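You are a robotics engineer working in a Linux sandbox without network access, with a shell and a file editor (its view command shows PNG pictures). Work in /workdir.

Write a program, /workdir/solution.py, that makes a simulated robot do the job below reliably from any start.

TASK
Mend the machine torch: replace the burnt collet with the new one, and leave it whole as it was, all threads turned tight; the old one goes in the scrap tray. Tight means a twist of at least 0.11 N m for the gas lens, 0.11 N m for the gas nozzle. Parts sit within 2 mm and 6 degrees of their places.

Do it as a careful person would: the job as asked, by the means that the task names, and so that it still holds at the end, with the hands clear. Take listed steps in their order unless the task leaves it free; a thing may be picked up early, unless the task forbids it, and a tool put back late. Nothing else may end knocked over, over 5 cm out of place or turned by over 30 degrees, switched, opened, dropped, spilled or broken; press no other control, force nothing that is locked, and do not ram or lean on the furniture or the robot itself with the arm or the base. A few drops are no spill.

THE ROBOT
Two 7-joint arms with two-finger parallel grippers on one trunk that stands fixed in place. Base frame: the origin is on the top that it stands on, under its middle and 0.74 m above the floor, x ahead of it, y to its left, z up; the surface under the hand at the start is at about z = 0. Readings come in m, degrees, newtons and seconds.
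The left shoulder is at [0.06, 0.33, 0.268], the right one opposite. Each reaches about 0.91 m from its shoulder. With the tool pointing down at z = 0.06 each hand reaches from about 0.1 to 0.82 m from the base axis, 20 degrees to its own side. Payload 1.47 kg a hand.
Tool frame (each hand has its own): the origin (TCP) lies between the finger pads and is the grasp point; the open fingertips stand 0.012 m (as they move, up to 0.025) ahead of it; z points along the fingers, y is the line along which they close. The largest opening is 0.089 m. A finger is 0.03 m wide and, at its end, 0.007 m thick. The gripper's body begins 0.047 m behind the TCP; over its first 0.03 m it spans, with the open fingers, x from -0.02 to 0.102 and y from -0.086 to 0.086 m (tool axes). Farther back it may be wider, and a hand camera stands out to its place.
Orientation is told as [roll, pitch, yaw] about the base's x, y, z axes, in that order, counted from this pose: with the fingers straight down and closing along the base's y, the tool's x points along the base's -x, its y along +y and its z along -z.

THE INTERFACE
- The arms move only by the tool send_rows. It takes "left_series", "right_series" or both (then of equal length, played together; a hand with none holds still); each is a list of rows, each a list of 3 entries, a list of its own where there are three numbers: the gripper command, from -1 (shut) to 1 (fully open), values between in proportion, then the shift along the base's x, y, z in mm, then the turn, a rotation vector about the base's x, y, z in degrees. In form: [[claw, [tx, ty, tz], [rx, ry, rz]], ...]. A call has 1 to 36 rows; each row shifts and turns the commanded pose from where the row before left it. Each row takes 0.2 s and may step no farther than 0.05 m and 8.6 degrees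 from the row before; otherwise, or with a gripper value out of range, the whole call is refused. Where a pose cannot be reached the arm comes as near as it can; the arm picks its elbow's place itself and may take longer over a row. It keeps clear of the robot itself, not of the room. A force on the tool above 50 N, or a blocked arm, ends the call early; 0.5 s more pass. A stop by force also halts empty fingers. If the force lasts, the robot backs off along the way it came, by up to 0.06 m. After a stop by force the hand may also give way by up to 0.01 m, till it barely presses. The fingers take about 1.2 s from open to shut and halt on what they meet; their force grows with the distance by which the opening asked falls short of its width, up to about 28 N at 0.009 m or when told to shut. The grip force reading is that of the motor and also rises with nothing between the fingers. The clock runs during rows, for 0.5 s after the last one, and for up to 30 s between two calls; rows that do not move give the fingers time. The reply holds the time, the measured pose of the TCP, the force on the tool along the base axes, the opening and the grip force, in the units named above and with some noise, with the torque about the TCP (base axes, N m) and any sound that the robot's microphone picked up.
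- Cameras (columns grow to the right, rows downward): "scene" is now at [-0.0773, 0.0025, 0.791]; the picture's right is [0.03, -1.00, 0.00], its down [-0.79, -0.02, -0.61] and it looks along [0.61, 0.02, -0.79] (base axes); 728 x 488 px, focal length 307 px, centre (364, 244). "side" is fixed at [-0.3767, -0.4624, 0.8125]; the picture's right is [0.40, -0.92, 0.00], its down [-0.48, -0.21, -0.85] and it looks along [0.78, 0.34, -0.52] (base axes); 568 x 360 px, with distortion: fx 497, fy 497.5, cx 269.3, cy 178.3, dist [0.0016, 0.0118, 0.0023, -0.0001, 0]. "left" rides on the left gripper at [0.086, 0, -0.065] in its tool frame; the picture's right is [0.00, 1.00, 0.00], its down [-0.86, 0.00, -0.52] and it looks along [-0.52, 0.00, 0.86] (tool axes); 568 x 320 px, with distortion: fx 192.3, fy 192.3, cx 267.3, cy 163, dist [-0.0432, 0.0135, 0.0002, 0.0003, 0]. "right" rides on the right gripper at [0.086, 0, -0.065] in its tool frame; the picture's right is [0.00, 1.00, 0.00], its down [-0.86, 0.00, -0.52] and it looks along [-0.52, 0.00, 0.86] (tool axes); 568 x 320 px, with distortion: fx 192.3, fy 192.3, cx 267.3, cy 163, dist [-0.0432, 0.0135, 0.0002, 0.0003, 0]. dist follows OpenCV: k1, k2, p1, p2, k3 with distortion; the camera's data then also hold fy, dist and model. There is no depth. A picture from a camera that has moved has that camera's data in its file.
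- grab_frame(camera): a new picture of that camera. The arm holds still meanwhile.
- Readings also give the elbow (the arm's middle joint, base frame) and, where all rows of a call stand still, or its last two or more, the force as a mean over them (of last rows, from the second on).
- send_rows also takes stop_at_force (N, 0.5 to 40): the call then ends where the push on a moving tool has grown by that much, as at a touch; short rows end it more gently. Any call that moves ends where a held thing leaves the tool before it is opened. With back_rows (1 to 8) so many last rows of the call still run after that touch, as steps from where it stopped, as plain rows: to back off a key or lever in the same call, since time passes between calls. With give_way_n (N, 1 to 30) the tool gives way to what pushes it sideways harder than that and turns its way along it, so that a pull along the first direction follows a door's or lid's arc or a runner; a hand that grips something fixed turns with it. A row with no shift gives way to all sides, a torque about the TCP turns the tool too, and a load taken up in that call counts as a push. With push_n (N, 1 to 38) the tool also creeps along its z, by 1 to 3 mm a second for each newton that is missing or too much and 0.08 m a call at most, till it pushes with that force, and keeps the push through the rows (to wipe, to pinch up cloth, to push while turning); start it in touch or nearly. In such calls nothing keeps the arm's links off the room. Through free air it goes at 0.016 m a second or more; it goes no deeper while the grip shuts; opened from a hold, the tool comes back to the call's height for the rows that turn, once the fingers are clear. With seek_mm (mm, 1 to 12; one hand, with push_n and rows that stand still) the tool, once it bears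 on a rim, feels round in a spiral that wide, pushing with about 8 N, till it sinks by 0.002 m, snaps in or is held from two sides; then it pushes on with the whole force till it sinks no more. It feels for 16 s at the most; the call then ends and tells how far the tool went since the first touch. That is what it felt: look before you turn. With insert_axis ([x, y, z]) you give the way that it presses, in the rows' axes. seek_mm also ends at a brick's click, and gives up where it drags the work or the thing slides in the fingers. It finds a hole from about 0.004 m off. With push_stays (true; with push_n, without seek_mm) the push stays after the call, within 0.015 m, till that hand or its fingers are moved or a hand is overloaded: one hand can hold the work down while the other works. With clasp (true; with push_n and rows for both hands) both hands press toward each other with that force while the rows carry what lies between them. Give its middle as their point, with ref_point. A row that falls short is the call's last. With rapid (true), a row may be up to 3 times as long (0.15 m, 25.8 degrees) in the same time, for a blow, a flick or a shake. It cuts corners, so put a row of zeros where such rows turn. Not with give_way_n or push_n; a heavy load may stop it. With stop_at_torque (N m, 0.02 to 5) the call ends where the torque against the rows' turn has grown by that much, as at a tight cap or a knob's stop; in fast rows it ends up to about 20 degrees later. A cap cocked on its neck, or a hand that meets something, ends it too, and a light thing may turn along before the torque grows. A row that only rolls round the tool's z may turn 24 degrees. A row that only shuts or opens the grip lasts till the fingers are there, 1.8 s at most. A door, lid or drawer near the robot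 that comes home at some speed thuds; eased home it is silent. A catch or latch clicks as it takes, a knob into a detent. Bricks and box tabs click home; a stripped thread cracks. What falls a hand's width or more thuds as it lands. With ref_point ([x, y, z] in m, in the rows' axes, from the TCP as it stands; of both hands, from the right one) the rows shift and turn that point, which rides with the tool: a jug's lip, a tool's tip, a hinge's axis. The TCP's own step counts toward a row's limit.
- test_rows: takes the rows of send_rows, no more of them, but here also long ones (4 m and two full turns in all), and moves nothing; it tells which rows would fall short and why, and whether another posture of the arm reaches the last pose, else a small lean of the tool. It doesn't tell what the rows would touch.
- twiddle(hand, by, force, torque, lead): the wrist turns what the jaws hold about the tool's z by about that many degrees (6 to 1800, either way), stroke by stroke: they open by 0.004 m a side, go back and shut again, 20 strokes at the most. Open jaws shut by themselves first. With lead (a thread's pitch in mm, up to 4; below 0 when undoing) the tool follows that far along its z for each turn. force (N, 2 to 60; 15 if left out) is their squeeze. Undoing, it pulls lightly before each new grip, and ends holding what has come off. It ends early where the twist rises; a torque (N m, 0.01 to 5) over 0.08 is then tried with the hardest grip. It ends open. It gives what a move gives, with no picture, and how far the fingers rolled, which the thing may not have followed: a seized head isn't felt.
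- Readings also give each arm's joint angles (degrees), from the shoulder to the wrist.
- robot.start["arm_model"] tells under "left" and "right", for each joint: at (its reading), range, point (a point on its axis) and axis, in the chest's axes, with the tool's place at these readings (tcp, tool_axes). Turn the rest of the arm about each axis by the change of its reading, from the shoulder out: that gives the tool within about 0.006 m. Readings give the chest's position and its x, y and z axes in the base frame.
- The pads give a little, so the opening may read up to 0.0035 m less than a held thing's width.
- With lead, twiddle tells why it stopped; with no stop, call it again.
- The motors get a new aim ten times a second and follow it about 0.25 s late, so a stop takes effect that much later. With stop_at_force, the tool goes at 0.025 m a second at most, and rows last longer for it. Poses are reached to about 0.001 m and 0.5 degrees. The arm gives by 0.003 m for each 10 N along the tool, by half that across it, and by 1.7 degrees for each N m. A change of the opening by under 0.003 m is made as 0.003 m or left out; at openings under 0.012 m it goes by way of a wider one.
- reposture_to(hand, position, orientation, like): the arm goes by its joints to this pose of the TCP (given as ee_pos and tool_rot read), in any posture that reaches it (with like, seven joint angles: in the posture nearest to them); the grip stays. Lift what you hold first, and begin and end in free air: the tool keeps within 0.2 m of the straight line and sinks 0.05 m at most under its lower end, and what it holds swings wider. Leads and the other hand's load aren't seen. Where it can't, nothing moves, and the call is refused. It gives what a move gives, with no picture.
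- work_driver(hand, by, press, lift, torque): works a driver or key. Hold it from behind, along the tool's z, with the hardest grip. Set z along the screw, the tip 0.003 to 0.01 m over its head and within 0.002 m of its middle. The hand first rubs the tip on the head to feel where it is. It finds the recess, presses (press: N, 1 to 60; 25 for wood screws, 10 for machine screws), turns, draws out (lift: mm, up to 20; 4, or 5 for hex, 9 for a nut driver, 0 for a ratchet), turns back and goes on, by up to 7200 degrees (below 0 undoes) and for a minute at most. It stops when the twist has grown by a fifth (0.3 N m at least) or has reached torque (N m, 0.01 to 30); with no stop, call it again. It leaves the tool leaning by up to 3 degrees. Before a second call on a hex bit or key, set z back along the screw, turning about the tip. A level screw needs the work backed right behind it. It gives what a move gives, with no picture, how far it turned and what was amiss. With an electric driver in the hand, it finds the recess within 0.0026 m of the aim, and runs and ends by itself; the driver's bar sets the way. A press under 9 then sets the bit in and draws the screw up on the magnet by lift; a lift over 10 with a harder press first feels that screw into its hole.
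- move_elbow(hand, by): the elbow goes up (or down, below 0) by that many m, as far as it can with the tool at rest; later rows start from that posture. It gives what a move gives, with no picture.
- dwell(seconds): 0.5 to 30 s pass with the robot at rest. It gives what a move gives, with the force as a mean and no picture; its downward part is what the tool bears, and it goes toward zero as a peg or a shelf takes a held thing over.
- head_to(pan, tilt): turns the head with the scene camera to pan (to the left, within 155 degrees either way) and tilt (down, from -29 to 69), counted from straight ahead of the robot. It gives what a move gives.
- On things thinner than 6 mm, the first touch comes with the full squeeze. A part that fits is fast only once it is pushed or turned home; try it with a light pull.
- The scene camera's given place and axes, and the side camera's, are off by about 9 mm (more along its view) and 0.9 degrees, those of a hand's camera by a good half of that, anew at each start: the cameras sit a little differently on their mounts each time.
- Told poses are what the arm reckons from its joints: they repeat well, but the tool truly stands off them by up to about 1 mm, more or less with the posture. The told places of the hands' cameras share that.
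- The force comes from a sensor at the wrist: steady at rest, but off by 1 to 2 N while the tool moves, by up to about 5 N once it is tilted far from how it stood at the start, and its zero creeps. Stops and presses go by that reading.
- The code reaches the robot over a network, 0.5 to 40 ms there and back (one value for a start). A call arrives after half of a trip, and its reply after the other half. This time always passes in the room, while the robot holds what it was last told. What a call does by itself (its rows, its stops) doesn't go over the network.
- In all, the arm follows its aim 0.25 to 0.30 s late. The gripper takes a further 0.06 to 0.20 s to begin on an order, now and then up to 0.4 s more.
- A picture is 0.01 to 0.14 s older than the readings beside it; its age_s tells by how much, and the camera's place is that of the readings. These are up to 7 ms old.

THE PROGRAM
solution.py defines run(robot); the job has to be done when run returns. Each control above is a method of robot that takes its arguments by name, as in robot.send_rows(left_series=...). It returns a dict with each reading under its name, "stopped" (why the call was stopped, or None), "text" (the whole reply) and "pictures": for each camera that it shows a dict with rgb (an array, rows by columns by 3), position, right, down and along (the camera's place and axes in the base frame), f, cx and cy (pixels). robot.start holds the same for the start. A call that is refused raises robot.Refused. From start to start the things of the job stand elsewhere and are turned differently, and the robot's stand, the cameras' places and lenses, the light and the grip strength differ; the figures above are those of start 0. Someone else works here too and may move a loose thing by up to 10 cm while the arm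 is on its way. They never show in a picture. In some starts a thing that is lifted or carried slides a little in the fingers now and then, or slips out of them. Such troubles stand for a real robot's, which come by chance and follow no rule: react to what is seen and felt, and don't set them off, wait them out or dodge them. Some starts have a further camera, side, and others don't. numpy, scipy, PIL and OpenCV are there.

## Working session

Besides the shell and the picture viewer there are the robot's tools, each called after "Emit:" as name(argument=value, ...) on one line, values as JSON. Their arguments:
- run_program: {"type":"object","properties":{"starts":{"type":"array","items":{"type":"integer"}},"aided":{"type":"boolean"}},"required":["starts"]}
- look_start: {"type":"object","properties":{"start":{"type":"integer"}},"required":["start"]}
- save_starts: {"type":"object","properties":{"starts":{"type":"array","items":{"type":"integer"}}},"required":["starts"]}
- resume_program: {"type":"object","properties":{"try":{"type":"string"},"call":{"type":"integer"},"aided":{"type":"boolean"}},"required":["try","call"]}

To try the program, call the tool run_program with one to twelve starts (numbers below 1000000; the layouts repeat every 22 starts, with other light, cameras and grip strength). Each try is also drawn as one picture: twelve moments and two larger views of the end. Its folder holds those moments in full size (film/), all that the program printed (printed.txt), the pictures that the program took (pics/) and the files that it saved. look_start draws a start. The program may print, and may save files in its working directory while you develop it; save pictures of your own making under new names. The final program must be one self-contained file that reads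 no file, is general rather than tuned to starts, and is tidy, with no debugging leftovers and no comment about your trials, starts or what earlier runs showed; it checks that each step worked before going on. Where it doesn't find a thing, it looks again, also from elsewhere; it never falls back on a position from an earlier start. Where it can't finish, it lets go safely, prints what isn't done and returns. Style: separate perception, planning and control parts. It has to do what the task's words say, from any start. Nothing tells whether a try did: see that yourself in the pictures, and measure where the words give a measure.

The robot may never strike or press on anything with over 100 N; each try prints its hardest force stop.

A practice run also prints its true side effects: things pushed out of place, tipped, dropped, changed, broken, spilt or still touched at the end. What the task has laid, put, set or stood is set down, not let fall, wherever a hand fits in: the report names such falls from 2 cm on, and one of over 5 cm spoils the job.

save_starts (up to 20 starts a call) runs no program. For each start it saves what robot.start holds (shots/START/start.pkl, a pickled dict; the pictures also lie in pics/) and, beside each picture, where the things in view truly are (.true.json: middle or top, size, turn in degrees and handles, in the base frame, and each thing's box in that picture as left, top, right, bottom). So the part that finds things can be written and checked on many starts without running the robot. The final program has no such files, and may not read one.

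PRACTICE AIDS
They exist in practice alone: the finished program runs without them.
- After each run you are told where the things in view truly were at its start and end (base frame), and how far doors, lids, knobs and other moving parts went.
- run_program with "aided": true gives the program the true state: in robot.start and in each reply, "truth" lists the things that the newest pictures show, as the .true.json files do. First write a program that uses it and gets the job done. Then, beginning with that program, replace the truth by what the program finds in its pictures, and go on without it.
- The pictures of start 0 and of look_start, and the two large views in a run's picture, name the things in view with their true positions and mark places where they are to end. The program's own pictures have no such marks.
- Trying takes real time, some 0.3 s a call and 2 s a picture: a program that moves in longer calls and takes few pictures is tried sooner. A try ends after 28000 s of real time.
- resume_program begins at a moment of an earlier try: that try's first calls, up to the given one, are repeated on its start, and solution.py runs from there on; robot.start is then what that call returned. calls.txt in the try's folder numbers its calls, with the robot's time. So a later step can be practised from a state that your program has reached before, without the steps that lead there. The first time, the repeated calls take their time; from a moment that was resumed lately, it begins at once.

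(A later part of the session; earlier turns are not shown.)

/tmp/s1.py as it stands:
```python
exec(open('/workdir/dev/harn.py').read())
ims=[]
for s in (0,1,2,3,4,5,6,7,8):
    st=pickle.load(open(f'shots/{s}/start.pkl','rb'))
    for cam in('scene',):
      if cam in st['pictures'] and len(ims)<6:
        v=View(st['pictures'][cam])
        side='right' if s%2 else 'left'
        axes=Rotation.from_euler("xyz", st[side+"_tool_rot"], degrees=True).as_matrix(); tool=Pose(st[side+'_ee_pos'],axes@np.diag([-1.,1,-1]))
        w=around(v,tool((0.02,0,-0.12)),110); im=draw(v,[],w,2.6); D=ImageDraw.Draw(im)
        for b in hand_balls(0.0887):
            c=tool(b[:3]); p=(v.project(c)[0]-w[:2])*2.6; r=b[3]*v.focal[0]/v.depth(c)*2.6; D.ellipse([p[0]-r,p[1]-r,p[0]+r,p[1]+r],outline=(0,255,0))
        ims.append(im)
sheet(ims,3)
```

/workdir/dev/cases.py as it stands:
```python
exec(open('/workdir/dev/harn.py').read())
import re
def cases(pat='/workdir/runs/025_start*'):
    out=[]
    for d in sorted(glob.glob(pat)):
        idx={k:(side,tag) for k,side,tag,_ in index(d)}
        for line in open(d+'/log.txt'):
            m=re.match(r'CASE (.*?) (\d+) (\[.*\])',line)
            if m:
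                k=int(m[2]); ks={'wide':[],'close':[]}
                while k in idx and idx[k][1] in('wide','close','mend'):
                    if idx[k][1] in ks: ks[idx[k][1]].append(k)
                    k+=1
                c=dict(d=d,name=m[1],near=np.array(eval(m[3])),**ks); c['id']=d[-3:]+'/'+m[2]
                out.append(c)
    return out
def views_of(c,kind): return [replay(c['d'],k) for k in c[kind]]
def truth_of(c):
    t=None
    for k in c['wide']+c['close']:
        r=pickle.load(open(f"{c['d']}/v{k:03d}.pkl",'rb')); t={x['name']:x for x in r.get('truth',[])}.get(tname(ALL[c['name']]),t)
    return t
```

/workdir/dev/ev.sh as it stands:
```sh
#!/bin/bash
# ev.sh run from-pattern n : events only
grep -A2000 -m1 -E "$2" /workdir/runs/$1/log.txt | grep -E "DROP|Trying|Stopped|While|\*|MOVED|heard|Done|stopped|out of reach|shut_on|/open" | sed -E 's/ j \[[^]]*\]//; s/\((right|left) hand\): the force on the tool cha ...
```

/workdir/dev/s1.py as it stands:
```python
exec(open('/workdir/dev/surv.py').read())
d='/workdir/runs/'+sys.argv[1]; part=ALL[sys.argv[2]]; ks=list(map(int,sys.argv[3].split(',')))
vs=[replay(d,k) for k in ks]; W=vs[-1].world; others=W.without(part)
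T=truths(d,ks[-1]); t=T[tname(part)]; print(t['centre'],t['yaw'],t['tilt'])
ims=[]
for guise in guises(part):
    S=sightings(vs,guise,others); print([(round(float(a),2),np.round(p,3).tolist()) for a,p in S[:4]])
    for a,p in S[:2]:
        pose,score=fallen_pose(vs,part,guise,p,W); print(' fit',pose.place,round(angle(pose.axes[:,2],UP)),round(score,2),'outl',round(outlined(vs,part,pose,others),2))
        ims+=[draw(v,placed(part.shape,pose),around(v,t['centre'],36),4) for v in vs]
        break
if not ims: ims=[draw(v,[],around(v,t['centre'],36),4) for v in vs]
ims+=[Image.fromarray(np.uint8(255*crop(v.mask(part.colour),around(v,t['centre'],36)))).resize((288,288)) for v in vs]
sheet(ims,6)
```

View /tmp/m.png

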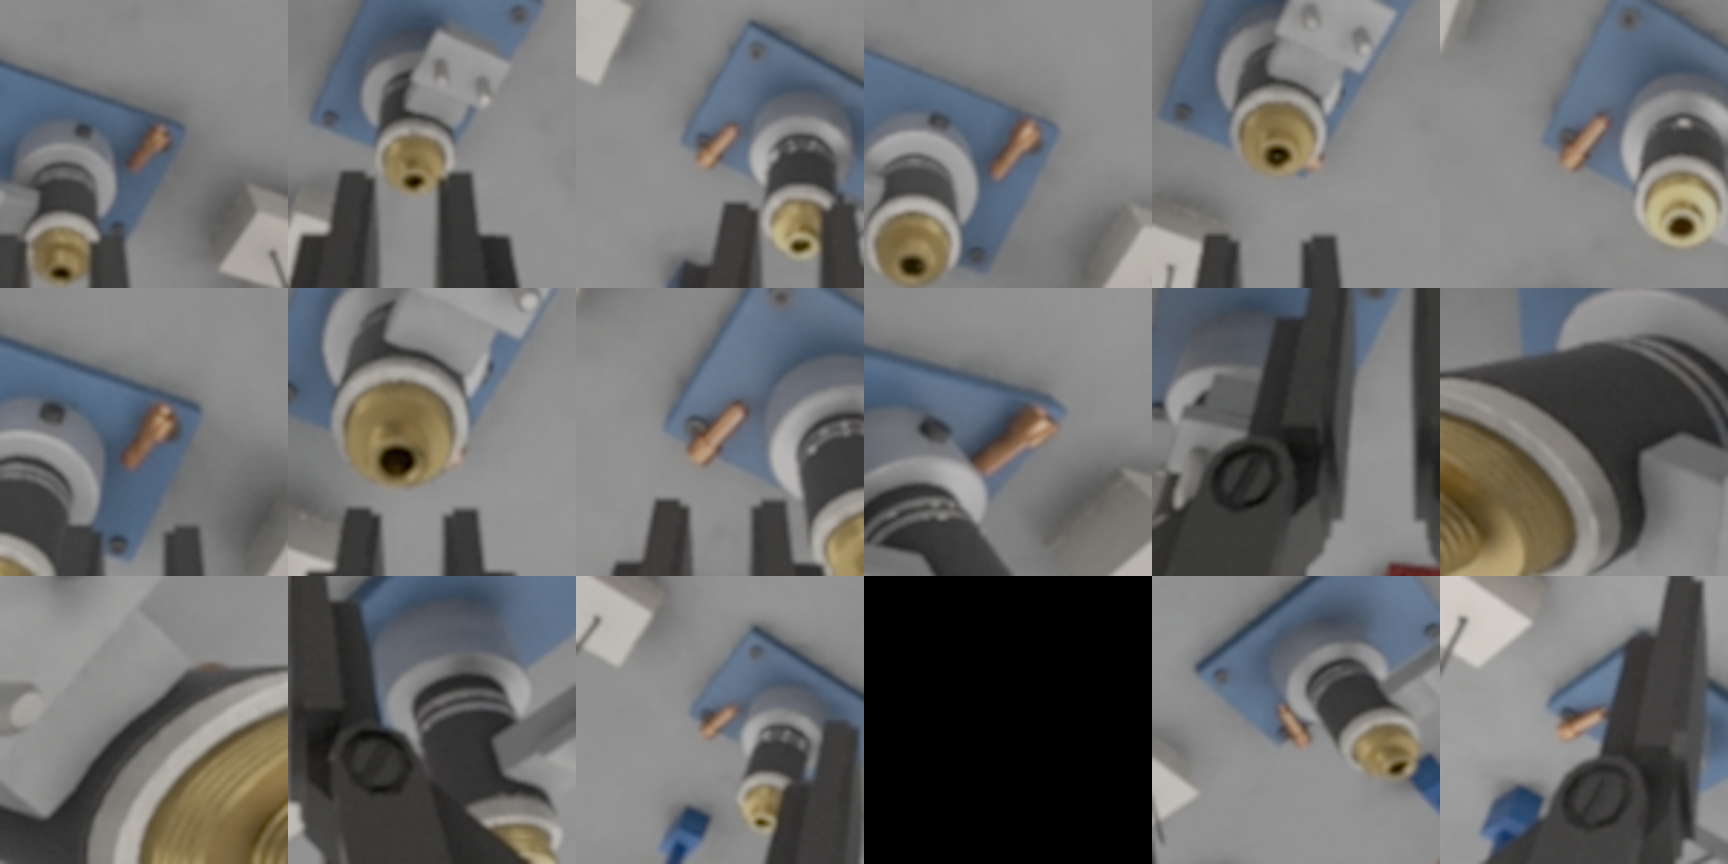

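```bash
cd /workdir && export OMP_NUM_THREADS=1; python dev/s1.py 044_start146857 "new collet" 25,26,27;  python dev/s1.py 044_start146857 "new collet" 31,32,33; sed -n 1,400p src/d_view*
```

```text
[0.56, -0.104, 0.017] -12.0 85
[(0.45, [0.56, -0.097, 0.015]), (0.19, [0.555, -0.094, 0.035])]
 fit [ 0.5609 -0.0877  0.0162] 84 0.22 outl 0.93
[0.56, -0.104, 0.017] -12.0 85
[(0.49, [0.56, -0.101, 0.014])]
 fit [ 0.5617 -0.0874  0.0162] 84 0.31 outl 0.75
# ----------------------------------------------------------------------------
# Perception
# ----------------------------------------------------------------------------

# For each colour: its hue, the tolerance of the hue, and the least and most saturation.
HUES = {"pink": (346, 14, 0.17, 0.55), "red": (2, 10, 0.4, 2), "copper": (22, 10, 0.3, 2),
        "brass": (42, 11, 0.3, 2), "blue": (216, 22, 0.3, 0.7), "navy": (218, 22, 0.58, 2)}


def balanced(rgb):
    """The picture scaled so that the grey bench, which fills most of it, is (1, 1, 1)."""
    image = np.asarray(rgb, np.float32)
    pixels = image[::3, ::3].reshape(-1, 3) + 1.0
    pixels = pixels[pixels.mean(1) > 0.5 * np.median(pixels.mean(1))]
    tint = pixels / pixels.mean(1, keepdims=True)
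    grey = np.abs(tint - 1).max(1) < 0.2
    if np.count_nonzero(grey) > 100:
        pixels = pixels[grey & (tint[:, 2] >= np.median(tint[grey, 2]))]
    return image / np.median(pixels, axis=0)


def violet(image):
    """How much more violet each pixel is than its surroundings. It is nought on blue and on red."""
    red, green, blue = cv2.split(cv2.GaussianBlur(image, (0, 0), 0.9))
    excess = np.maximum(blue - green - 2 * np.maximum(green - red, 0), 0)
    return cv2.morphologyEx(excess, cv2.MORPH_TOPHAT, np.ones((15, 15), np.uint8))


def colour_score(image, glare, colour):
    """For each pixel of a balanced picture, a number that is over 0 where it has this colour.

    `glare` is 1 where its red, green or blue is brighter than the camera can tell.
    """
    smooth = cv2.GaussianBlur(image, (0, 0), 0.6)
    hue, saturation, value = cv2.split(cv2.cvtColor(smooth, cv2.COLOR_RGB2HSV))
    chroma = saturation * value
    if colour == "cream":
        red, green, blue = cv2.split(cv2.GaussianBlur(image, (0, 0), 0.9) + 0.02)
        tint = (np.minimum(red + glare[..., 0], green) - blue) / green + 0.07 * np.clip(value - 1.1, 0, 0.6)
        creamy = np.maximum((tint - 0.045) / 0.03, 4 * glare[..., 1] - 2)   # highlights pale, or are burnt white
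        return np.minimum.reduce([creamy, (0.25 - saturation) / 0.1, (value - 0.5) / 0.2])
    if colour == "paper":  # cream, with whatever is printed on it
        score = colour_score(image, glare, "cream")
        sheets = cv2.morphologyEx((score > 0).astype(np.uint8), cv2.MORPH_OPEN, np.ones((2, 2), np.uint8))
        borders, _ = cv2.findContours(sheets, cv2.RETR_EXTERNAL, cv2.CHAIN_APPROX_SIMPLE)
        return np.maximum(score, cv2.erode(cv2.drawContours(sheets, borders, -1, 1, cv2.FILLED), None) - 0.5)
    if colour == "violet":
        return (violet(image) - 0.07) / 0.07
    if colour == "grey":
        return (0.2 - saturation) / 0.15
    if colour == "dark":
        return np.minimum((0.55 - value) / 0.2, (0.26 - chroma) / 0.08)
    if colour == "dim":  # narrow, and darker than what is round it
        red, _, blue = cv2.split(smooth)
        around = cv2.morphologyEx(red, cv2.MORPH_CLOSE, np.ones((13, 13), np.uint8))
        return np.minimum((0.8 - red / (around + 0.01)) / 0.2, (0.2 - red + blue) / 0.08)
    if colour == "wiry":  # narrow, and darker than what is round it or glinting
        around = cv2.medianBlur(np.clip(100 * smooth, 0, 255).astype(np.uint8), 11) / np.float32(100)
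        return ((cv2.GaussianBlur(np.abs(smooth - around), (0, 0), 0.8) / (around + 0.2)).max(2) - 0.06) / 0.08
    middle, tolerance, least, most = HUES[colour]
    score = np.minimum.reduce([(tolerance - np.abs(wrap(hue - middle))) / 5, (chroma - 0.09) / 0.06,
                               (saturation - least) / 0.15, (most - saturation) / 0.15])
    if colour == "brass":   # it is dark green where it mirrors the blue plate
        green = np.minimum.reduce([(55 - np.abs(hue - 100)) / 10, (chroma - 0.035) / 0.02,
                                   (saturation - 0.14) / 0.06, (0.7 - value) / 0.2])
        return np.maximum(score, green)
    return score


class View:
    """A picture with its camera.

    `mount` is the camera's shift and turn from where it is told, and `own` are the robot's pieces before it.
    """

    def __init__(self, picture, mount=None, own=()):
        self.image = balanced(picture["rgb"])
        self.glare = cv2.GaussianBlur(np.float32(np.greater(picture["rgb"], 248)), (0, 0), 0.9)
        axes = np.column_stack([picture["right"], picture["down"], picture["along"]])
        self.told = Pose(picture["position"], Rotation.from_matrix(axes).as_matrix())
        self.focal = np.array([picture["f"], picture.get("fy", picture["f"])])
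        self.centre = np.array([picture["cx"], picture["cy"]])
        self.distortion = np.array(picture.get("dist", np.zeros(5)), float)
        self.own = list(own)
        self.masks = {}
        self.remount(np.zeros(6) if mount is None else mount)

    def remount(self, mount):
        self.camera = self.told * Pose(mount[:3], Rotation.from_rotvec(mount[3:]).as_matrix())

    def depth(self, points):
        return (np.asarray(points) - self.camera.place) @ self.camera.axes[:, 2]

    def project(self, points):
        local = (np.atleast_2d(points) - self.camera.place) @ self.camera.axes
        flat = np.clip(local[:, :2] / np.maximum(local[:, 2:], 1e-3), -3, 3)
        x, y = flat.T
        k1, k2, p1, p2, k3 = self.distortion
        r2 = x * x + y * y
        swell = 1 + r2 * (k1 + r2 * (k2 + r2 * k3))
        bent = np.column_stack([x * swell + 2 * p1 * x * y + p2 * (r2 + 2 * x * x),
                                y * swell + 2 * p2 * x * y + p1 * (r2 + 2 * y * y)])
        return bent * self.focal + self.centre

    def rays(self, pixels):
        bent = (np.reshape(pixels, (-1, 1, 2)) - self.centre) / self.focal
        flat = cv2.undistortPoints(bent, np.eye(3), self.distortion).reshape(-1, 2)
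        return np.column_stack([flat, np.ones(len(flat))]) @ self.camera.axes.T

    def lift(self, pixels, height):
        """Where the rays of these pixels meet the level plane at this height."""
        rays = self.rays(pixels)
        reach = (height - self.camera.place[2]) / np.minimum(rays[:, 2:], -1e-3)
        return self.camera.place + rays * reach

    def covers(self, pixels, margin=0):
        rows, columns = self.image.shape[:2]
        return np.all((pixels >= margin) & (pixels <= np.array([columns, rows]) - 1 - margin), axis=-1)

    def mask(self, colour):
        """How much each pixel, from 0 to 1, is of this colour."""
        if colour not in self.masks:
            self.masks[colour] = np.float32(np.clip(colour_score(self.image, self.glare, colour) + 0.5, 0, 1))
        return self.masks[colour]

    def blobs(self, colour):
        """The middle and the area of each patch of this colour."""
        shown = self.mask(colour) * (1 - self.stencil(self.own, (0, 0, *self.image.shape[1::-1])))
        _, _, sizes, middles = cv2.connectedComponentsWithStats((shown > 0.5).astype(np.uint8))
        return [(middle, area) for middle, area in zip(middles[1:], sizes[1:, cv2.CC_STAT_AREA]) if area > 3]

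    def stencil(self, pieces, window):
        """The part of each pixel that these pieces cover, within (left, top, right, bottom)."""
        left, top, right, bottom = window
        if not pieces:
            return np.zeros((bottom - top, right - left), np.float32)
        fine = 3 if (right - left) * (bottom - top) < 10000 else 1
        sheet = np.zeros(((bottom - top) * fine, (right - left) * fine), np.uint8)
        for piece in pieces:
            piece = piece[self.depth(piece) > 0.01]
            if len(piece) > 2:
                pixels = (self.project(piece) - (left, top) + 0.5) * fine - 0.5
                corners = np.round(np.clip(pixels, -2e4, 2e4) * 16).astype(np.int32)
                cv2.fillConvexPoly(sheet, cv2.convexHull(corners), 255, shift=4)
        return cv2.resize(sheet, (right - left, bottom - top), interpolation=cv2.INTER_AREA) / np.float32(255)

    def window(self, pieces, margin, whole=False):
        """The rectangle round these pieces, `whole` or cut to the picture; None if they are out of it."""
        points = np.vstack(pieces)
        if self.depth(points).min() < 0.01:
            return None
        pixels, size = self.project(points), np.array(self.image.shape[1::-1])
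        low, high = np.floor(pixels.min(0) - margin).astype(int), np.ceil(pixels.max(0) + margin).astype(int)
        if np.any(np.minimum(high, size) - np.maximum(low, 0) < 3):
            return None
        border = size // 4 if whole else 0
        return (*np.maximum(low, -border), *np.minimum(high, size + border))

    def showing(self, thing, pose, window):
        """The thing's pieces, placed, if any of it may fall in this window."""
        pieces = placed(thing.shape, pose)
        pixels = self.project(np.vstack(pieces))
        return pieces if np.all(pixels.max(0) > window[:2]) and np.all(pixels.min(0) < window[2:]) else []


def sample(image, pixels, blend=cv2.INTER_CUBIC):
    """The image's values at a two-dimensional array of pixel positions."""
    pixels = pixels.astype(np.float32)
    return cv2.remap(image, pixels[..., 0], pixels[..., 1], blend, borderMode=cv2.BORDER_REPLICATE)


def crop(image, window):
    """This rectangle of the image, with zeros where it reaches beyond it."""
    left, top, right, bottom = window
    shift = np.float32([[1, 0, -left], [0, 1, -top]])
    return cv2.warpAffine(image, shift, (int(right - left), int(bottom - top)), flags=cv2.INTER_NEAREST)
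```

View /tmp/m.png

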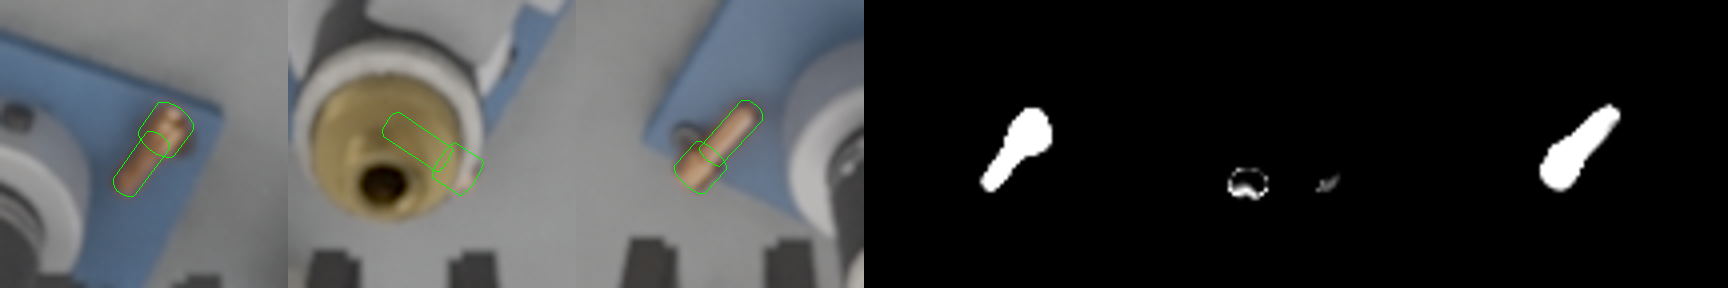

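```bash
cd /workdir && cat src/g_plan*
```

```text
# ----------------------------------------------------------------------------
# Planning
# ----------------------------------------------------------------------------

FINGER_REACH = 0.0245    # from the TCP to the tips of nearly shut fingers
FINGER_HALF_WIDTH = 0.013
FINGER_ROOM = 0.020      # how much wider than a part the fingers open round it
TIGHT_ROOM = 0.006       # the same, where other things leave no more
FULL_OPENING = 0.0887
UPPER_ARM, FOREARM, WRIST_BACK, WRIST_ASIDE, ARM_STRETCH = 0.298, 0.351, 0.247, 0.076, 0.632
MOST_SWING = 115.0       # of the hand's camera, from pointing away from the shoulder
MOST_TILT = 65.0
ROW_TURN = 8.0
LEAST_BEND = 20.0        # of the wrist; a straighter one may flip over


def tool_axes(yaw, tilt=0.0):
    """The fingers point down, tilted toward the camera's side, which lies at `yaw`."""
    return turn("z", yaw) @ turn("y", -tilt) @ np.diag([1.0, -1.0, -1.0])


def tilt_of(tool):
    return float(np.degrees(np.arccos(np.clip(-tool.axes[2, 2], -1, 1))))


def tilt_cost(tilt):
    return (tilt / 12) ** 2 if tilt < MOST_TILT else np.inf


def tips_height(tool):
    return tool((0, 0, FINGER_REACH))[2] - FINGER_HALF_WIDTH * abs(tool.axes[2, 0])


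def hovering(tool, height):
    """The pose from which open fingers come down to this one, square to their closing line, with tips this high."""
    way = UP - tool.axes[2, 1] * tool.axes[:, 1]
    return tool.shifted(max(height - tips_height(tool), 0) * way / way[2])


def hand_balls(opening):
    """Balls (x, y, z, radius) that fill out the hand, in the tool's frame."""
    balls = [(0.086, 0, -0.068, 0.024), (0.05, 0, -0.085, 0.015),
             (0, 0, -0.13, 0.048), (0, 0, -0.18, 0.045), (0, 0, -0.24, 0.055)]
    for side in (-1, 1):
        balls += [(x, side * (opening / 2 + 0.004), z, 0.0045)
                  for x in (-0.011, 0, 0.011) for z in (0.019, 0.010, 0.001)]
        balls += [(x, side * (opening / 2 + 0.007), -0.012, 0.009) for x in (-0.007, 0.007)]
        balls += [(0, side * (opening / 2 + 0.013), -0.030, 0.017), (0, side * (opening / 2 + 0.022), -0.058, 0.020),
                  (0, side * 0.035, -0.068, 0.022), (0, side * 0.02, -0.09, 0.04)]
    return np.array(balls)


def held_balls(part, grip):
    corners = np.vstack([piece[::4] if len(piece) > 8 else piece for piece in part.shape])
    return np.column_stack([grip(corners), np.zeros(len(corners))])


def between(start, end, spin, share):
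    """The pose part way along a straight move that turns by `spin` about the vertical."""
    rest = turn("z", -spin) @ end.axes @ start.axes.T
    lean = Rotation.from_rotvec(share * Rotation.from_matrix(rest).as_rotvec()).as_matrix()
    return Pose(start.place + share * (end.place - start.place), turn("z", share * spin) @ lean @ start.axes)


def steps(start, end, spin, length):
    """Poses evenly along a straight move, no more than this length and a row's turn apart; the last is its end."""
    rest = Rotation.from_matrix(turn("z", -spin) @ end.axes @ start.axes.T).magnitude()
    count = max(np.linalg.norm(end.place - start.place) / length, (abs(spin) + np.degrees(rest)) / ROW_TURN, 1)
    count = int(np.ceil(count))
    return [between(start, end, spin, (k + 1) / count) for k in range(count)]


def waypoints(start, legs, length):
    """The poses of all the steps along these legs (pose, spin), from the start on. Each leg ends with a pause."""
    tools = [start]
    for goal, spin in legs:
        tools += steps(tools[-1], goal, spin, length) + [goal]
    return tools


def rise(world, part, pose):
    """How far a part has to rise from this pose till it is free to move sideways."""
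    bearer = world.bearer(pose.place)
    if world.socket(pose) is TORCH:
        return part.seat[2] + part.entry + 0.007 - pose.place[2]
    return max(0.015, bearer.height + 0.008 - part.bottom(pose)) if bearer in (HOLDER, TRAY) else 0.015


def resting(part, spot, attitudes):
    """The poses in which a part rests on a spot with one of these attitudes, whichever way it faces."""
    return [part.at_rest(spot, turn("z", yaw) @ axes) for axes in attitudes
            for yaw in range(0, 360 if part.symmetry or axes[2, 2] < 0.9 else 1, 30)]


def upright_grasps(part, pose, exact):
    """Lists of the tool's poses for taking a standing part, each with a penalty. `exact` ones suit its seat."""
    for aside in (0,) if exact else (0, -0.009, 0.009):
        for tilt in (0,) if exact and part.thread else (0, 10, 20, 30, 40):
            tips = (0, 0, part.pinch + 0.005 * np.tan(np.radians(tilt)))
            yield 10 * (aside != 0), [pose * Pose(tips, tool_axes(yaw, tilt)) * Pose((aside, 0, -FINGER_REACH))
                                      for yaw in range(0, 360, 180 if part.symmetry else 15)]


def fallen_grasps(part, pose):
    """Lists of the tool's poses for taking a part that is not upright, each with one closing line and a penalty."""
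    axes = part.unspun(pose).axes
    lines = [(axes @ turn("z", spin)[:, 1], part.holds, 0) for spin in range(0, 180, 90 if part.symmetry else 30)]
    if not part.symmetry and part is not ELECTRODE:
        lines.append((axes[:, 2], [part.height / 2], 3))
    most_slope = max(0.3, min(abs(line[2]) for line, *_ in lines))
    # Square-ended fingers tend to ride over the electrode, where their corners get hold of it.
    leans = (((0,), 15 * (part is ELECTRODE)), ((-20, 20, -35, 35, -45, 45, -55, 55), 0))
    for bite, shallow in ((0.006, 0), (0.003, 3), (0.0, 6 if part is ELECTRODE else 20)):
        for line, holds, endwise in (entry for entry in lines if abs(entry[0][2]) <= most_slope):
            down = line[2] * line - UP
            down /= np.linalg.norm(down)
            for (tilts, blunt), (rank, hold) in product(leans, enumerate(holds)):
                attitudes = [np.column_stack([np.cross(across, down), across, down]) @ turn("y", tilt)
                             for across in (line, -line) for tilt in tilts]
                for aside in (0, bite - FINGER_HALF_WIDTH, FINGER_HALF_WIDTH - bite):
                    pad = Pose((aside, 0, FINGER_REACH - bite)).inverse()
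                    yield (shallow + endwise + blunt + 50 * line[2] ** 2 + rank + (aside != 0),
                           [Pose(pose((0, 0, hold)), attitude) * pad for attitude in attitudes])


def grip_on(part, pose, tool):
    """The part's pose in the tool's frame once the fingers have shut on it and centred it."""
    grip = tool.inverse() * pose
    return Pose(grip.place * (1, 0, 1) - (0, part.ends(grip.axes[1]).mean(), 0), grip.axes)


def holding(part, grip, berth):
    """The tool's poses that hold a part at this berth. A round part may be spun about its axis."""
    if part.symmetry:
        spins = [0]
    else:
        spins = range(0, 360, 15) if upright(berth) else [heading(-berth.axes[2]) - heading(grip.axes[2])]
    return [berth * Pose(axes=turn("z", spin)) * grip.inverse() for spin in spins]


@dataclass
class Grasp:
    cost: float = np.inf
    tool: Pose = None
    opening: float = 0.0


@dataclass
class Shove:
    cost: float = np.inf
    tool: Pose = None
    shift: np.ndarray = None


class Planner:
    """Chooses one arm's poses and ways among the things in `world` (thing: pose)."""

    def __init__(self, side, shoulders, world):
        self.side, self.world = side, world
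        self.shoulder = shoulders[side]
        self.fixtures = [(HEAD_POST, Pose()), *((ARM_FOOT if other == side else RESTING_ARM, Pose.level(*at[:2]))
                                                for other, at in shoulders.items())]
        self.failed = []    # grasps that have not worked

    def bearing(self, place):
        return heading(place - self.shoulder)

    def swing(self, tool):
        return wrap(tool.yaw - self.bearing(tool.place))

    def wrist(self, tool):
        """Where the forearm ends."""
        along = tool.axes[:, 2]
        back = self.shoulder - tool.place
        inward = back - (back @ along) * along
        return tool.place - WRIST_BACK * along + WRIST_ASIDE * inward / np.linalg.norm(inward)

    def stretch(self, tool):
        """How far the arm's two long links have to span."""
        return float(np.linalg.norm(self.wrist(tool) - self.shoulder))

    def bend(self, tool):
        """How much more steeply than the forearm the fingers point down, with the elbow up."""
        span, stretch = self.wrist(tool) - self.shoulder, self.stretch(tool)
        cosine = (stretch ** 2 + FOREARM ** 2 - UPPER_ARM ** 2) / (2 * stretch * FOREARM)
        outward = tool.axes[:, 2] @ turn("z", self.bearing(tool.place))[:, 0]
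        return np.degrees(np.arctan2(-tool.axes[2, 2], outward) + np.arcsin(span[2] / stretch)
                          - np.arccos(np.clip(cosine, -1, 1)))

    def highest_elbow(self, tool):
        span, stretch = self.wrist(tool) - self.shoulder, self.stretch(tool)
        cosine = (stretch ** 2 + UPPER_ARM ** 2 - FOREARM ** 2) / (2 * stretch * UPPER_ARM)
        return self.shoulder[2] + UPPER_ARM * np.sin(np.arcsin(span[2] / stretch) + np.arccos(np.clip(cosine, -1, 1)))

    def elbow_room(self, tool):
        """How much nearer to the shoulder the wrist may come before the arm is folded up."""
        return apart(tool((0, 0, -WRIST_BACK)), self.shoulder) - 0.19

    def reaches(self, tool):
        return self.elbow_room(tool) > 0 and self.stretch(tool) <= ARM_STRETCH and self.bend(tool) > LEAST_BEND

    def gaps(self, tools, balls, things):
        """For each pose, the room that the hand and forearm leave to each of the things, fixtures and bench."""
        centres = []
        for tool in tools:
            wrist = self.wrist(tool)
            forearm = wrist + np.outer((0, 0.14, 0.28, 0.42), self.shoulder + 0.2 * UP - wrist)
            centres.append(np.vstack([tool(balls[:, :3]), forearm]))
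        centres, radii = np.vstack(centres), np.concatenate([balls[:, 3], np.full(4, 0.06)])
        things = [*things.items(), *self.fixtures, (BENCH, Pose())]
        return np.column_stack([(thing.distance(pose.inverse()(centres)).reshape(len(tools), -1) - radii).min(1)
                                - 0.01 * (thing is LEAFLET) for thing, pose in things])

    def costs(self, tools, opening, things, lift=0.0):
        """How awkward each pose is among these things, with room to rise from it; infinite if it can't be taken."""
        costs = np.full(len(tools), np.inf)
        fit = [k for k, tool in enumerate(tools) if tilt_of(tool) < MOST_TILT and abs(self.swing(tool)) <= MOST_SWING
               and self.reaches(tool) and self.reaches(tool.raised(lift))]
        if fit:
            gaps = self.gaps([tools[k].raised(h) for k in fit for h in (0, lift)], hand_balls(opening), things)
            for k, gap in zip(fit, gaps.reshape(len(fit), 2, -1).min(1)):
                if gap.min() > 0.002:
                    costs[k] = (4 * (np.maximum(1 - gap[:-1] / 0.035, 0) ** 2).sum() + tilt_cost(tilt_of(tools[k]))
                                + 0.5 * (self.swing(tools[k]) / MOST_SWING) ** 2
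                                + max(self.stretch(tools[k]) - 0.60, 0) / 0.04)
        return costs

    def allows(self, tool, opening):
        return bool(np.isfinite(self.costs([tool], opening, self.world)[0]))

    def open_above(self, tool, opening, things):
        """Whether the hand can come down to this pose without meeting anything that overhangs."""
        column = [hovering(tool, height) for height in (0.03, 0.045, 0.06, 0.075, 0.09)]
        return self.gaps(column, hand_balls(opening), things).min() > 0.001

    def obstacles(self, part, pose):
        """The things to keep clear of, when the hand has to come close to a part with this pose."""
        socket = self.world.socket(pose)
        return self.world.without(part, *([socket, *self.world.riders(socket)] if socket else []))

    def placing(self, part, grip, berths):
        """The least cost of holding the part at one of these berths, and the tool's pose for it."""
        tools = [tool for berth in berths for tool in holding(part, grip, berth)]
        costs = self.costs([tool.raised(0.003) for tool in tools], part.span(grip.axes[1]) + FINGER_ROOM,
                           self.obstacles(part, berths[0]), rise(self.world, part, berths[0]))
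        return float(costs.min()), tools[int(np.argmin(costs))]

    def grasp(self, part, pose, berths, most=np.inf):
        """The best grasp, at less than the `most` cost, for taking the part from this pose to one of these berths."""
        if upright(pose):
            exact = TORCH in (self.world.socket(pose), self.world.socket(berths[0]))
            options, things = list(upright_grasps(part, pose, exact)), self.obstacles(part, pose)
        else:
            options, things = list(fallen_grasps(part, pose)), {**self.world, part: pose}
        stands, best = all(map(upright, berths)), Grasp(most)
        for room, cramped in ((FINGER_ROOM, 0), (TIGHT_ROOM, 20)):
            for penalty, tools in options:
                opening, penalty = part.span(tools[0].axes[:, 1] @ pose.axes) + room, penalty + cramped
                tools = [tool for tool in tools if penalty + tilt_cost(tilt_of(tool))
                         + (tilt_cost(angle(tool.axes[:, 2], -pose.axes[:, 2])) if stands else 0) < best.cost]
                costs = self.costs(tools, opening, things, rise(self.world, part, pose)) + penalty
                for cost, tool in sorted(zip(costs, tools), key=lambda option: option[0]):
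                    cost += 10 * sum(np.linalg.norm(tool.place - other.place) < 0.005
                                     and np.trace(tool.axes.T @ other.axes) > 2.97 for other in self.failed)
                    if cost < best.cost and self.open_above(tool, opening, things):
                        cost += self.placing(part, grip_on(part, pose, tool), berths)[0]
                        best = Grasp(cost, tool, opening) if cost < best.cost else best
        return best if best.tool else Grasp()

    def within_reach(self, tool):
        """This pose, drawn in toward the shoulder as far as it has to be."""
        inward = turn("z", self.bearing(tool.place)) @ (-0.005, 0, 0)
        while self.stretch(tool) > ARM_STRETCH and apart(tool.place, self.shoulder) > 0.3:
            tool = tool.shifted(inward)
        return tool

    def route(self, start, goal, spin, height, ahead):
        """Legs (pose, spin) up to a height, across and down. It turns with little tilt, so far `ahead` of the robot."""
        first, last = (self.within_reach(end.raised(max(height - end.place[2], 0))) for end in (start, goal))
        if not ahead and (max(tilt_of(start), tilt_of(goal)) < 12 or abs(spin) < 20):
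            return [(first, 0.0), (last, spin), (goal, 0.0)]
        second, third = (self.within_reach(Pose((max(end.place[0], ahead), *end.place[1:]), tool_axes(end.yaw)))
                         for end in (first, last))
        return [(first, 0.0), (second, 0.0), (third, spin), (last, 0.0), (goal, 0.0)]

    def ways(self, start, goal, swing, balls, things):
        """Yields the routes that keep the hand clear, the lowest first, and then the least tight of the others.

        `swing` is the camera's present swing, with the full turns that the wrist has made.
        """
        def rooms(tools):
            return np.column_stack([self.gaps(tools, balls, things), [self.elbow_room(tool) for tool in tools]])

        spin = wrap(self.bearing(goal.place) - self.bearing(start.place)) + self.swing(goal) - swing
        wanted, tight = np.minimum(rooms([start, goal]).min(0) - 0.003, 0.025), []
        for ahead, height in product((0.0, 0.3), np.arange(min(start.place[2], goal.place[2]), 0.46, 0.03)):
            legs = self.route(start, goal, spin, height, ahead)
            lack = (wanted - rooms(waypoints(start, legs, 0.012))).max()
            if lack <= 0:
                yield legs
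            else:
                tight.append((lack, legs))
        yield from (legs for _, legs in sorted(tight, key=lambda option: option[0])[:3])

    def viewpoints(self, spot, height, opening):
        """Poses, at least this high over a spot, from which the hand's camera looks at it from up to three sides."""
        poses = []
        for swing in (-95, 0, 95):
            axes = tool_axes(self.bearing(spot) + swing)
            wanted = [Pose(spot + z * UP + axes[:, 0] * (0.6 * z - 0.047), axes) for z in np.arange(height, 0.3, 0.03)]
            tools = [self.within_reach(tool) for tool in wanted]
            costs, gaps = self.costs(tools, opening, self.world), self.gaps(tools, hand_balls(opening), self.world)
            poses += [tool for tool, aim, cost, gap in zip(tools, wanted, costs, gaps.min(1))
                      if cost < 6 and gap > 0.018 and apart(tool.place, aim.place) < height][:1]
        return poses

    def rest_pose(self):
        """Out to its own side, clear of the work and of the scene camera's view."""
        bearing = 65.0 * np.sign(self.shoulder[1])
        place = self.shoulder + turn("z", bearing) @ (0.33, 0, 0.15)
        return Pose(place, tool_axes(bearing - 90.0 * np.sign(bearing)))

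    def openness(self, part, spots, roomy):
        """How well the hand gets at the part on each of these spots of the bench; if `roomy`, a tilted hand."""
        wanted, stretch = (0.14, 0.52) if roomy else (0.09, 0.59)
        room = np.min([thing.distance(pose.inverse()(spots + height * UP)) - girth
                       for thing, pose in [*self.world.items(), *self.fixtures] if thing is not part
                       for height, girth in ((0.005, 0.0), (0.12, 0.04))], axis=0)
        return [min(gap, wanted) - 0.1 * apart(spot, self.world[TORCH].place)
                - 2 * max(self.stretch(Pose(spot + 0.15 * UP, tool_axes(0))) - stretch, 0)
                - max(0.28 - apart(spot, self.shoulder), 0) - max(0.2 - apart(spot, (0, 0)), 0)
                for spot, gap in zip(spots, room)]

    def free_spot(self, part, roomy=False):
        """An open place near the torch for the part."""
        spots = self.world[TORCH](list(product(np.linspace(-0.4, 0.4, 41), np.linspace(-0.22, 0.22, 23), [0])))
        return spots[int(np.argmax(self.openness(part, spots, roomy)))]

    def shove(self, part, pose):
        """The best push with shut fingers for bringing a loose part into the open."""
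        others, best = self.world.without(part), Shove()
        points, middle = pose(part.skin[part.colour][0]), pose(part.middle) * (1, 1, 0)
        shifts = [turn("z", bearing) @ (length, 0, 0) for bearing in range(0, 360, 15) for length in (0.03, 0.06)]
        before, *after = self.openness(part, middle + np.array([np.zeros(3), *shifts]), False)
        for loss, shift in sorted(zip(300 * np.subtract(before, after), shifts), key=lambda option: option[0]):
            gaps = [min(thing.distance(at.inverse()(points + share * shift)).min() for thing, at in others.items())
                    for share in np.linspace(0, 1, 6)]
            if min(gaps) < min(gaps[0], 0) - 0.002:
                continue
            frame = Pose.level(*middle[:2], part.bottom(pose) + 0.002, heading(shift))
            ahead, across, _ = frame.inverse()(points).T
            for back, aside in product((0.010, 0.018, 0.030), np.linspace(across.min(), across.max(), 5)):
                cost = loss + 200 * abs(aside)
                if cost < min(best.cost, 10):
                    toe = frame((ahead[np.abs(across - aside) < 0.01].min() - back, aside, 0))
                    stroke = shift + back * frame.axes[:, 0]
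                    awkward, tool = self.sweeping(part, toe, stroke)
                    best = min(best, Shove(cost + 0.3 * awkward, tool, stroke), key=lambda option: option.cost)
        return best

    def sweeping(self, part, toe, stroke):
        """The least cost of sweeping the fingers' lowest edge from this point onto the part, and the tool's pose."""
        attitudes = [tool_axes(yaw, tilt) for yaw in range(0, 360, 20) for tilt in (0, -20, 20, -35, 35, -50, 50)]
        tools = [Pose(toe, axes) * Pose((FINGER_HALF_WIDTH * np.sign(axes[2, 0]), 0, -FINGER_REACH))
                 for axes in attitudes]
        costs = self.costs(tools, 0.0, self.world, 0.03)
        for share in (1.0, 0.3, 0.65):
            fit = np.flatnonzero(np.isfinite(costs))
            later = self.costs([tools[k].shifted(share * stroke) for k in fit], 0.0, self.world.without(part))
            costs[fit] = np.maximum(costs[fit], later)
        return next(((cost, tool) for cost, tool in sorted(zip(costs, tools), key=lambda option: option[0])
                     if np.isinf(cost) or self.open_above(tool, 0.0, self.world)), (np.inf, None))


def best_grasp(planners, part, pose, berths, most=np.inf):
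    """The planner whose arm suits best for this move, and its grasp. The first planner is preferred."""
    first, best = planners[0], planners[0].grasp(part, pose, berths, most)
    other = planners[1].grasp(part, pose, berths, min(best.cost, most) - 3)
    return (planners[1], replace(other, cost=other.cost + 3)) if other.tool else (first, best)


def stopover(planners, part, pose, berths):
    """A pose on the bench from which the part is more easily taken to these berths; None if there is no need."""
    least, stop = best_grasp(planners, part, pose, berths)[1].cost, None
    if least < 45 or (part is ELECTRODE and upright(pose)):
        return None
    spots = {tuple(planner.free_spot(part, roomy=not upright(pose))) for planner in planners}
    attitudes = [np.eye(3)] if upright(pose) else [part.levelled(pose, [side]) for side in part.sides]
    attitudes = sorted(attitudes, key=lambda axes: -axes[2] @ pose.axes[2])[:2]
    for option in (option for spot in spots for option in resting(part, spot, attitudes)):
        cost = 5 + best_grasp(planners, part, option, berths, least - 5)[1].cost
        if cost < least:
            cost += best_grasp(planners, part, pose, [option], least - cost)[1].cost
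            least, stop = (cost, option) if cost < least else (least, stop)
    if np.isinf(least):     # it may take more stages: first into the open as it is, then off its head
        for spot in spots:
            far, headlong = apart(spot, pose.place) > 0.05, pose.axes[2, 2] < -0.9
            turned = [part.levelled(pose, part.attitudes)] if far else attitudes if headlong else []
            for option in resting(part, spot, turned):
                cost = best_grasp(planners, part, pose, [option], least)[1].cost
                least, stop = (cost, option) if cost < least else (least, stop)
    return stop
```

```bash
cd /workdir && dev/ev.sh 044_start131919 "pull the electrode out" 30 200; cat dev/t3.py | head -60
```

```text
Done: pull the electrode out.
      r pick/approach/open 1 t 273.4 p [0.46, -0.069, 0.1094] r [0.0, 0.2, -150.0] F [0.1, -0.1, -0.1] w 0.0328 
   * refine True torch at [ 0.5997 -0.0747  0.    ] yaw -0.3 lean 0.0 ERR [-0.3  0.3]
      r transfer/pick/shut_on 1 t 280.1 p [0.6, -0.0748, 0.1326] r [0.2, 0.0, -149.9] F [-0.3, 0.0, 0.3] w 0.0156 
Trying again, since the fingers have missed the burnt collet.
      r transfer/free_hand/open 1 t 281.0 p [0.6, -0.0748, 0.1325] r [0.2, -0.1, -149.9] F [-0.3, 0.1, 0.2] w 0.0272 
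   * find_part True burnt collet at [ 0.5997 -0.0747  0.086 ] yaw -0.3 lean 0.0 ERR [-0.3  0.3 -0.5] tyaw 2.0 ttilt 0
      r pick/approach/open 1 t 312.5 p [0.5899, -0.0585, 0.214] r [0.2, 0.0, -59.5] F [0.0, -0.2, -0.1] w 0.0332 
   * refine True torch at [ 0.5993 -0.074   0.    ] yaw -0.3 lean 0.0 ERR [-0.7  1. ]
      r transfer/pick/shut_on 1 t 321.2 p [0.5996, -0.0744, 0.1342] r [0.1, 0.1, -165.1] F [-0.1, -1.2, 2.5] w 0.0124 
   * check_grip None burnt collet at [0.389  0.0504 0.0822] yaw 75.2 lean 0.3 ERR [ 1.  -0.5  0.7] tyaw 75.0 ttilt 1
   * refine True scrap tray at [ 0.3897  0.0508 -0.    ] yaw -0.5 lean 0.0 ERR [-0.3  0.8 -0.5] tyaw 0.0 ttilt 0
      r lower/feel/follow 10 t 333.6 p [0.3899, 0.0511, 0.052] r [-0.2, -0.1, -89.8] F [-0.1, -0.2, 0.5] w 0.0124 stopped in row 6 TOUCH
      r transfer/put/open 1 t 334.7 p [0.3899, 0.0511, 0.0519] r [-0.2, -0.1, -89.8] F [0.1, -0.1, 0.0] w 0.0325 
Done: put the burnt collet in the scrap tray.
      r pick/approach/open 1 t 336.6 p [0.3903, 0.051, 0.0708] r [-0.1, 0.0, -89.8] F [-0.4, -0.2, 0.2] w 0.0325 
   * refine True new collet at [ 0.3244 -0.1444 -0.    ] yaw 0.0 lean 0.0 ERR [ 0.4  0.6 -0.5] tyaw -155.0 ttilt 0
      r transfer/pick/shut_on 1 t 343.6 p [0.3245, -0.1444, 0.0471] r [0.0, 0.0, -89.8] F [0.1, -0.1, 0.2] w 0.0121 
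   * check_grip None new collet at [ 0.5975 -0.0744  0.1301] yaw -59.8 lean 0.2 ERR [-1.5 -0.4  0.6] tyaw 144.0 ttilt 0
   * refine True torch at [ 0.6    -0.0744  0.    ] yaw -0.6 lean 0.0 ERR [-0.   0.6]
      r insert/feel/follow 12 t 352.8 p [0.6014, -0.0741, 0.1533] r [0.0, -0.2, -150.3] F [-0.4, -0.2, 0.1] w 0.0121 stopped in row 5 TOUCH
      r put/insert/seek 2 t 360.7 p [0.6001, -0.075, 0.1342] r [-0.2, 1.0, -149.9] F [0.6, -0.1, 0.8] w 0.0121 the right tool went since the first touch: [-0.0012, -0.001, 0.0] | stopped in row 2 (rig
      r transfer/put/open 1 t 361.9 p [0.6, -0.075, 0.1341] r [-0.2, 1.0, -149.9] F [0.0, -0.3, 0.0] w 0.0325 
Done: fit the new collet.
      r pick/approach/open 1 t 364.1 p [0.5997, -0.0756, 0.1538] r [-0.2, 1.0, -149.9] F [-0.2, -0.4, 0.3] w 0.0245 
   * refine True spares holder at [ 0.4093 -0.0688  0.    ] yaw -0.3 lean 0.0 ERR [-0.7  1.2  0. ] tyaw 0.0 ttilt 0
   * measure_lean True electrode at [ 0.4601 -0.0681  0.006 ] yaw -0.3 lean 0.2 ERR [ 0.2  1.9 -0.5] tyaw 1.0 ttilt 0
      r transfer/pick/shut_on 1 t 376.3 p [0.4601, -0.0684, 0.0706] r [-0.3, -0.3, -150.5] F [0.0, -0.6, 0.2] w 0.0041 
   * check_grip None electrode at [ 0.5986 -0.0744  0.1422] yaw -0.4 lean 0.1 ERR [-0.3  0.6  0.7] tyaw 1.0 ttilt 0
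   * refine True torch at [ 0.5999 -0.0742  0.    ] yaw -0.6 lean 0.0 ERR [-0.1  0.8]
exec(open('/workdir/dev/cases.py').read())
from multiprocessing import Pool
cv2.setNumThreads(1)
C=pickle.load(open('/workdir/dev/cases.pkl','rb'))
def mid(th,p): c=np.vstack(th.shape); return p((c.min(0)+c.max(0))/2)
def one(c):
    t=c['t']; part=ALL[c['name']]; t0=time.time()
    ws=views_of(c,'wide'); vs=views_of(c,'close'); W=World(ws[0].world.without(part)); others=dict(W)
    s=sightings(ws,guises(part)[0],others); s=[(v,p) for v,p in s if apart(p,c['near'])<0.35]; d=[np.linalg.norm(p-t['centre']) for _,p in s]
    k=next((i for i,x in enumerate(d) if x<0.04),None)
    txt=f"{c['id']} {c['name']} z {t['centre'][2]} far {apart(c['near'],t['centre']):.2f} wide rank {k} vote {None if k is None else round(float(s[k][0]),2)} others {[round(float(v),2) for i,(v,_) in enumerate(s) if d[i]>=0.04][:4]}"
    txt+=' sock '+str([round(agreement(vs,part,p,others,0.001)[0],2) for p in W.sockets(part) if apart(p.place,t['centre'])<0.15])
    txt+=' widesock '+str([round(agreement(ws,part,p,others,0.001)[0],2) for p in W.sockets(part) if apart(p.place,c['near'])<0.15])
    e=Eyes(None,W,[]); ok=e.find_part(vs,part,np.array(t["centre"]),lambda p:True)
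    if ok: fit=W[part]; txt+=f" err {np.round(1000*(mid(part,fit)-t['centre']),1)} tilt {angle(fit.axes[:,2],UP):.0f}/{t['tilt']} low {1000*part.bottom(fit):.1f}"
    else: txt+=' NOT FOUND'
    return txt+' %.1fs'%(time.time()-t0),ok and (c['id'],c['d'],part.name,{k.name:(p.place,p.axes) for k,p in W.items()})
sel=[c for c in C if (len(sys.argv)<2 or c['name'] in sys.argv[1:])]
sel.sort(key=lambda c:c['name'])
out=[]
with Pool(2) as p:
    for txt,w in p.imap(one,sel):
        print(txt,flush=True)
        if w: out.append(w)
if len(sys.argv)<2: pickle.dump(out,open('/workdir/dev/fallen_worlds.pkl','wb'))
```

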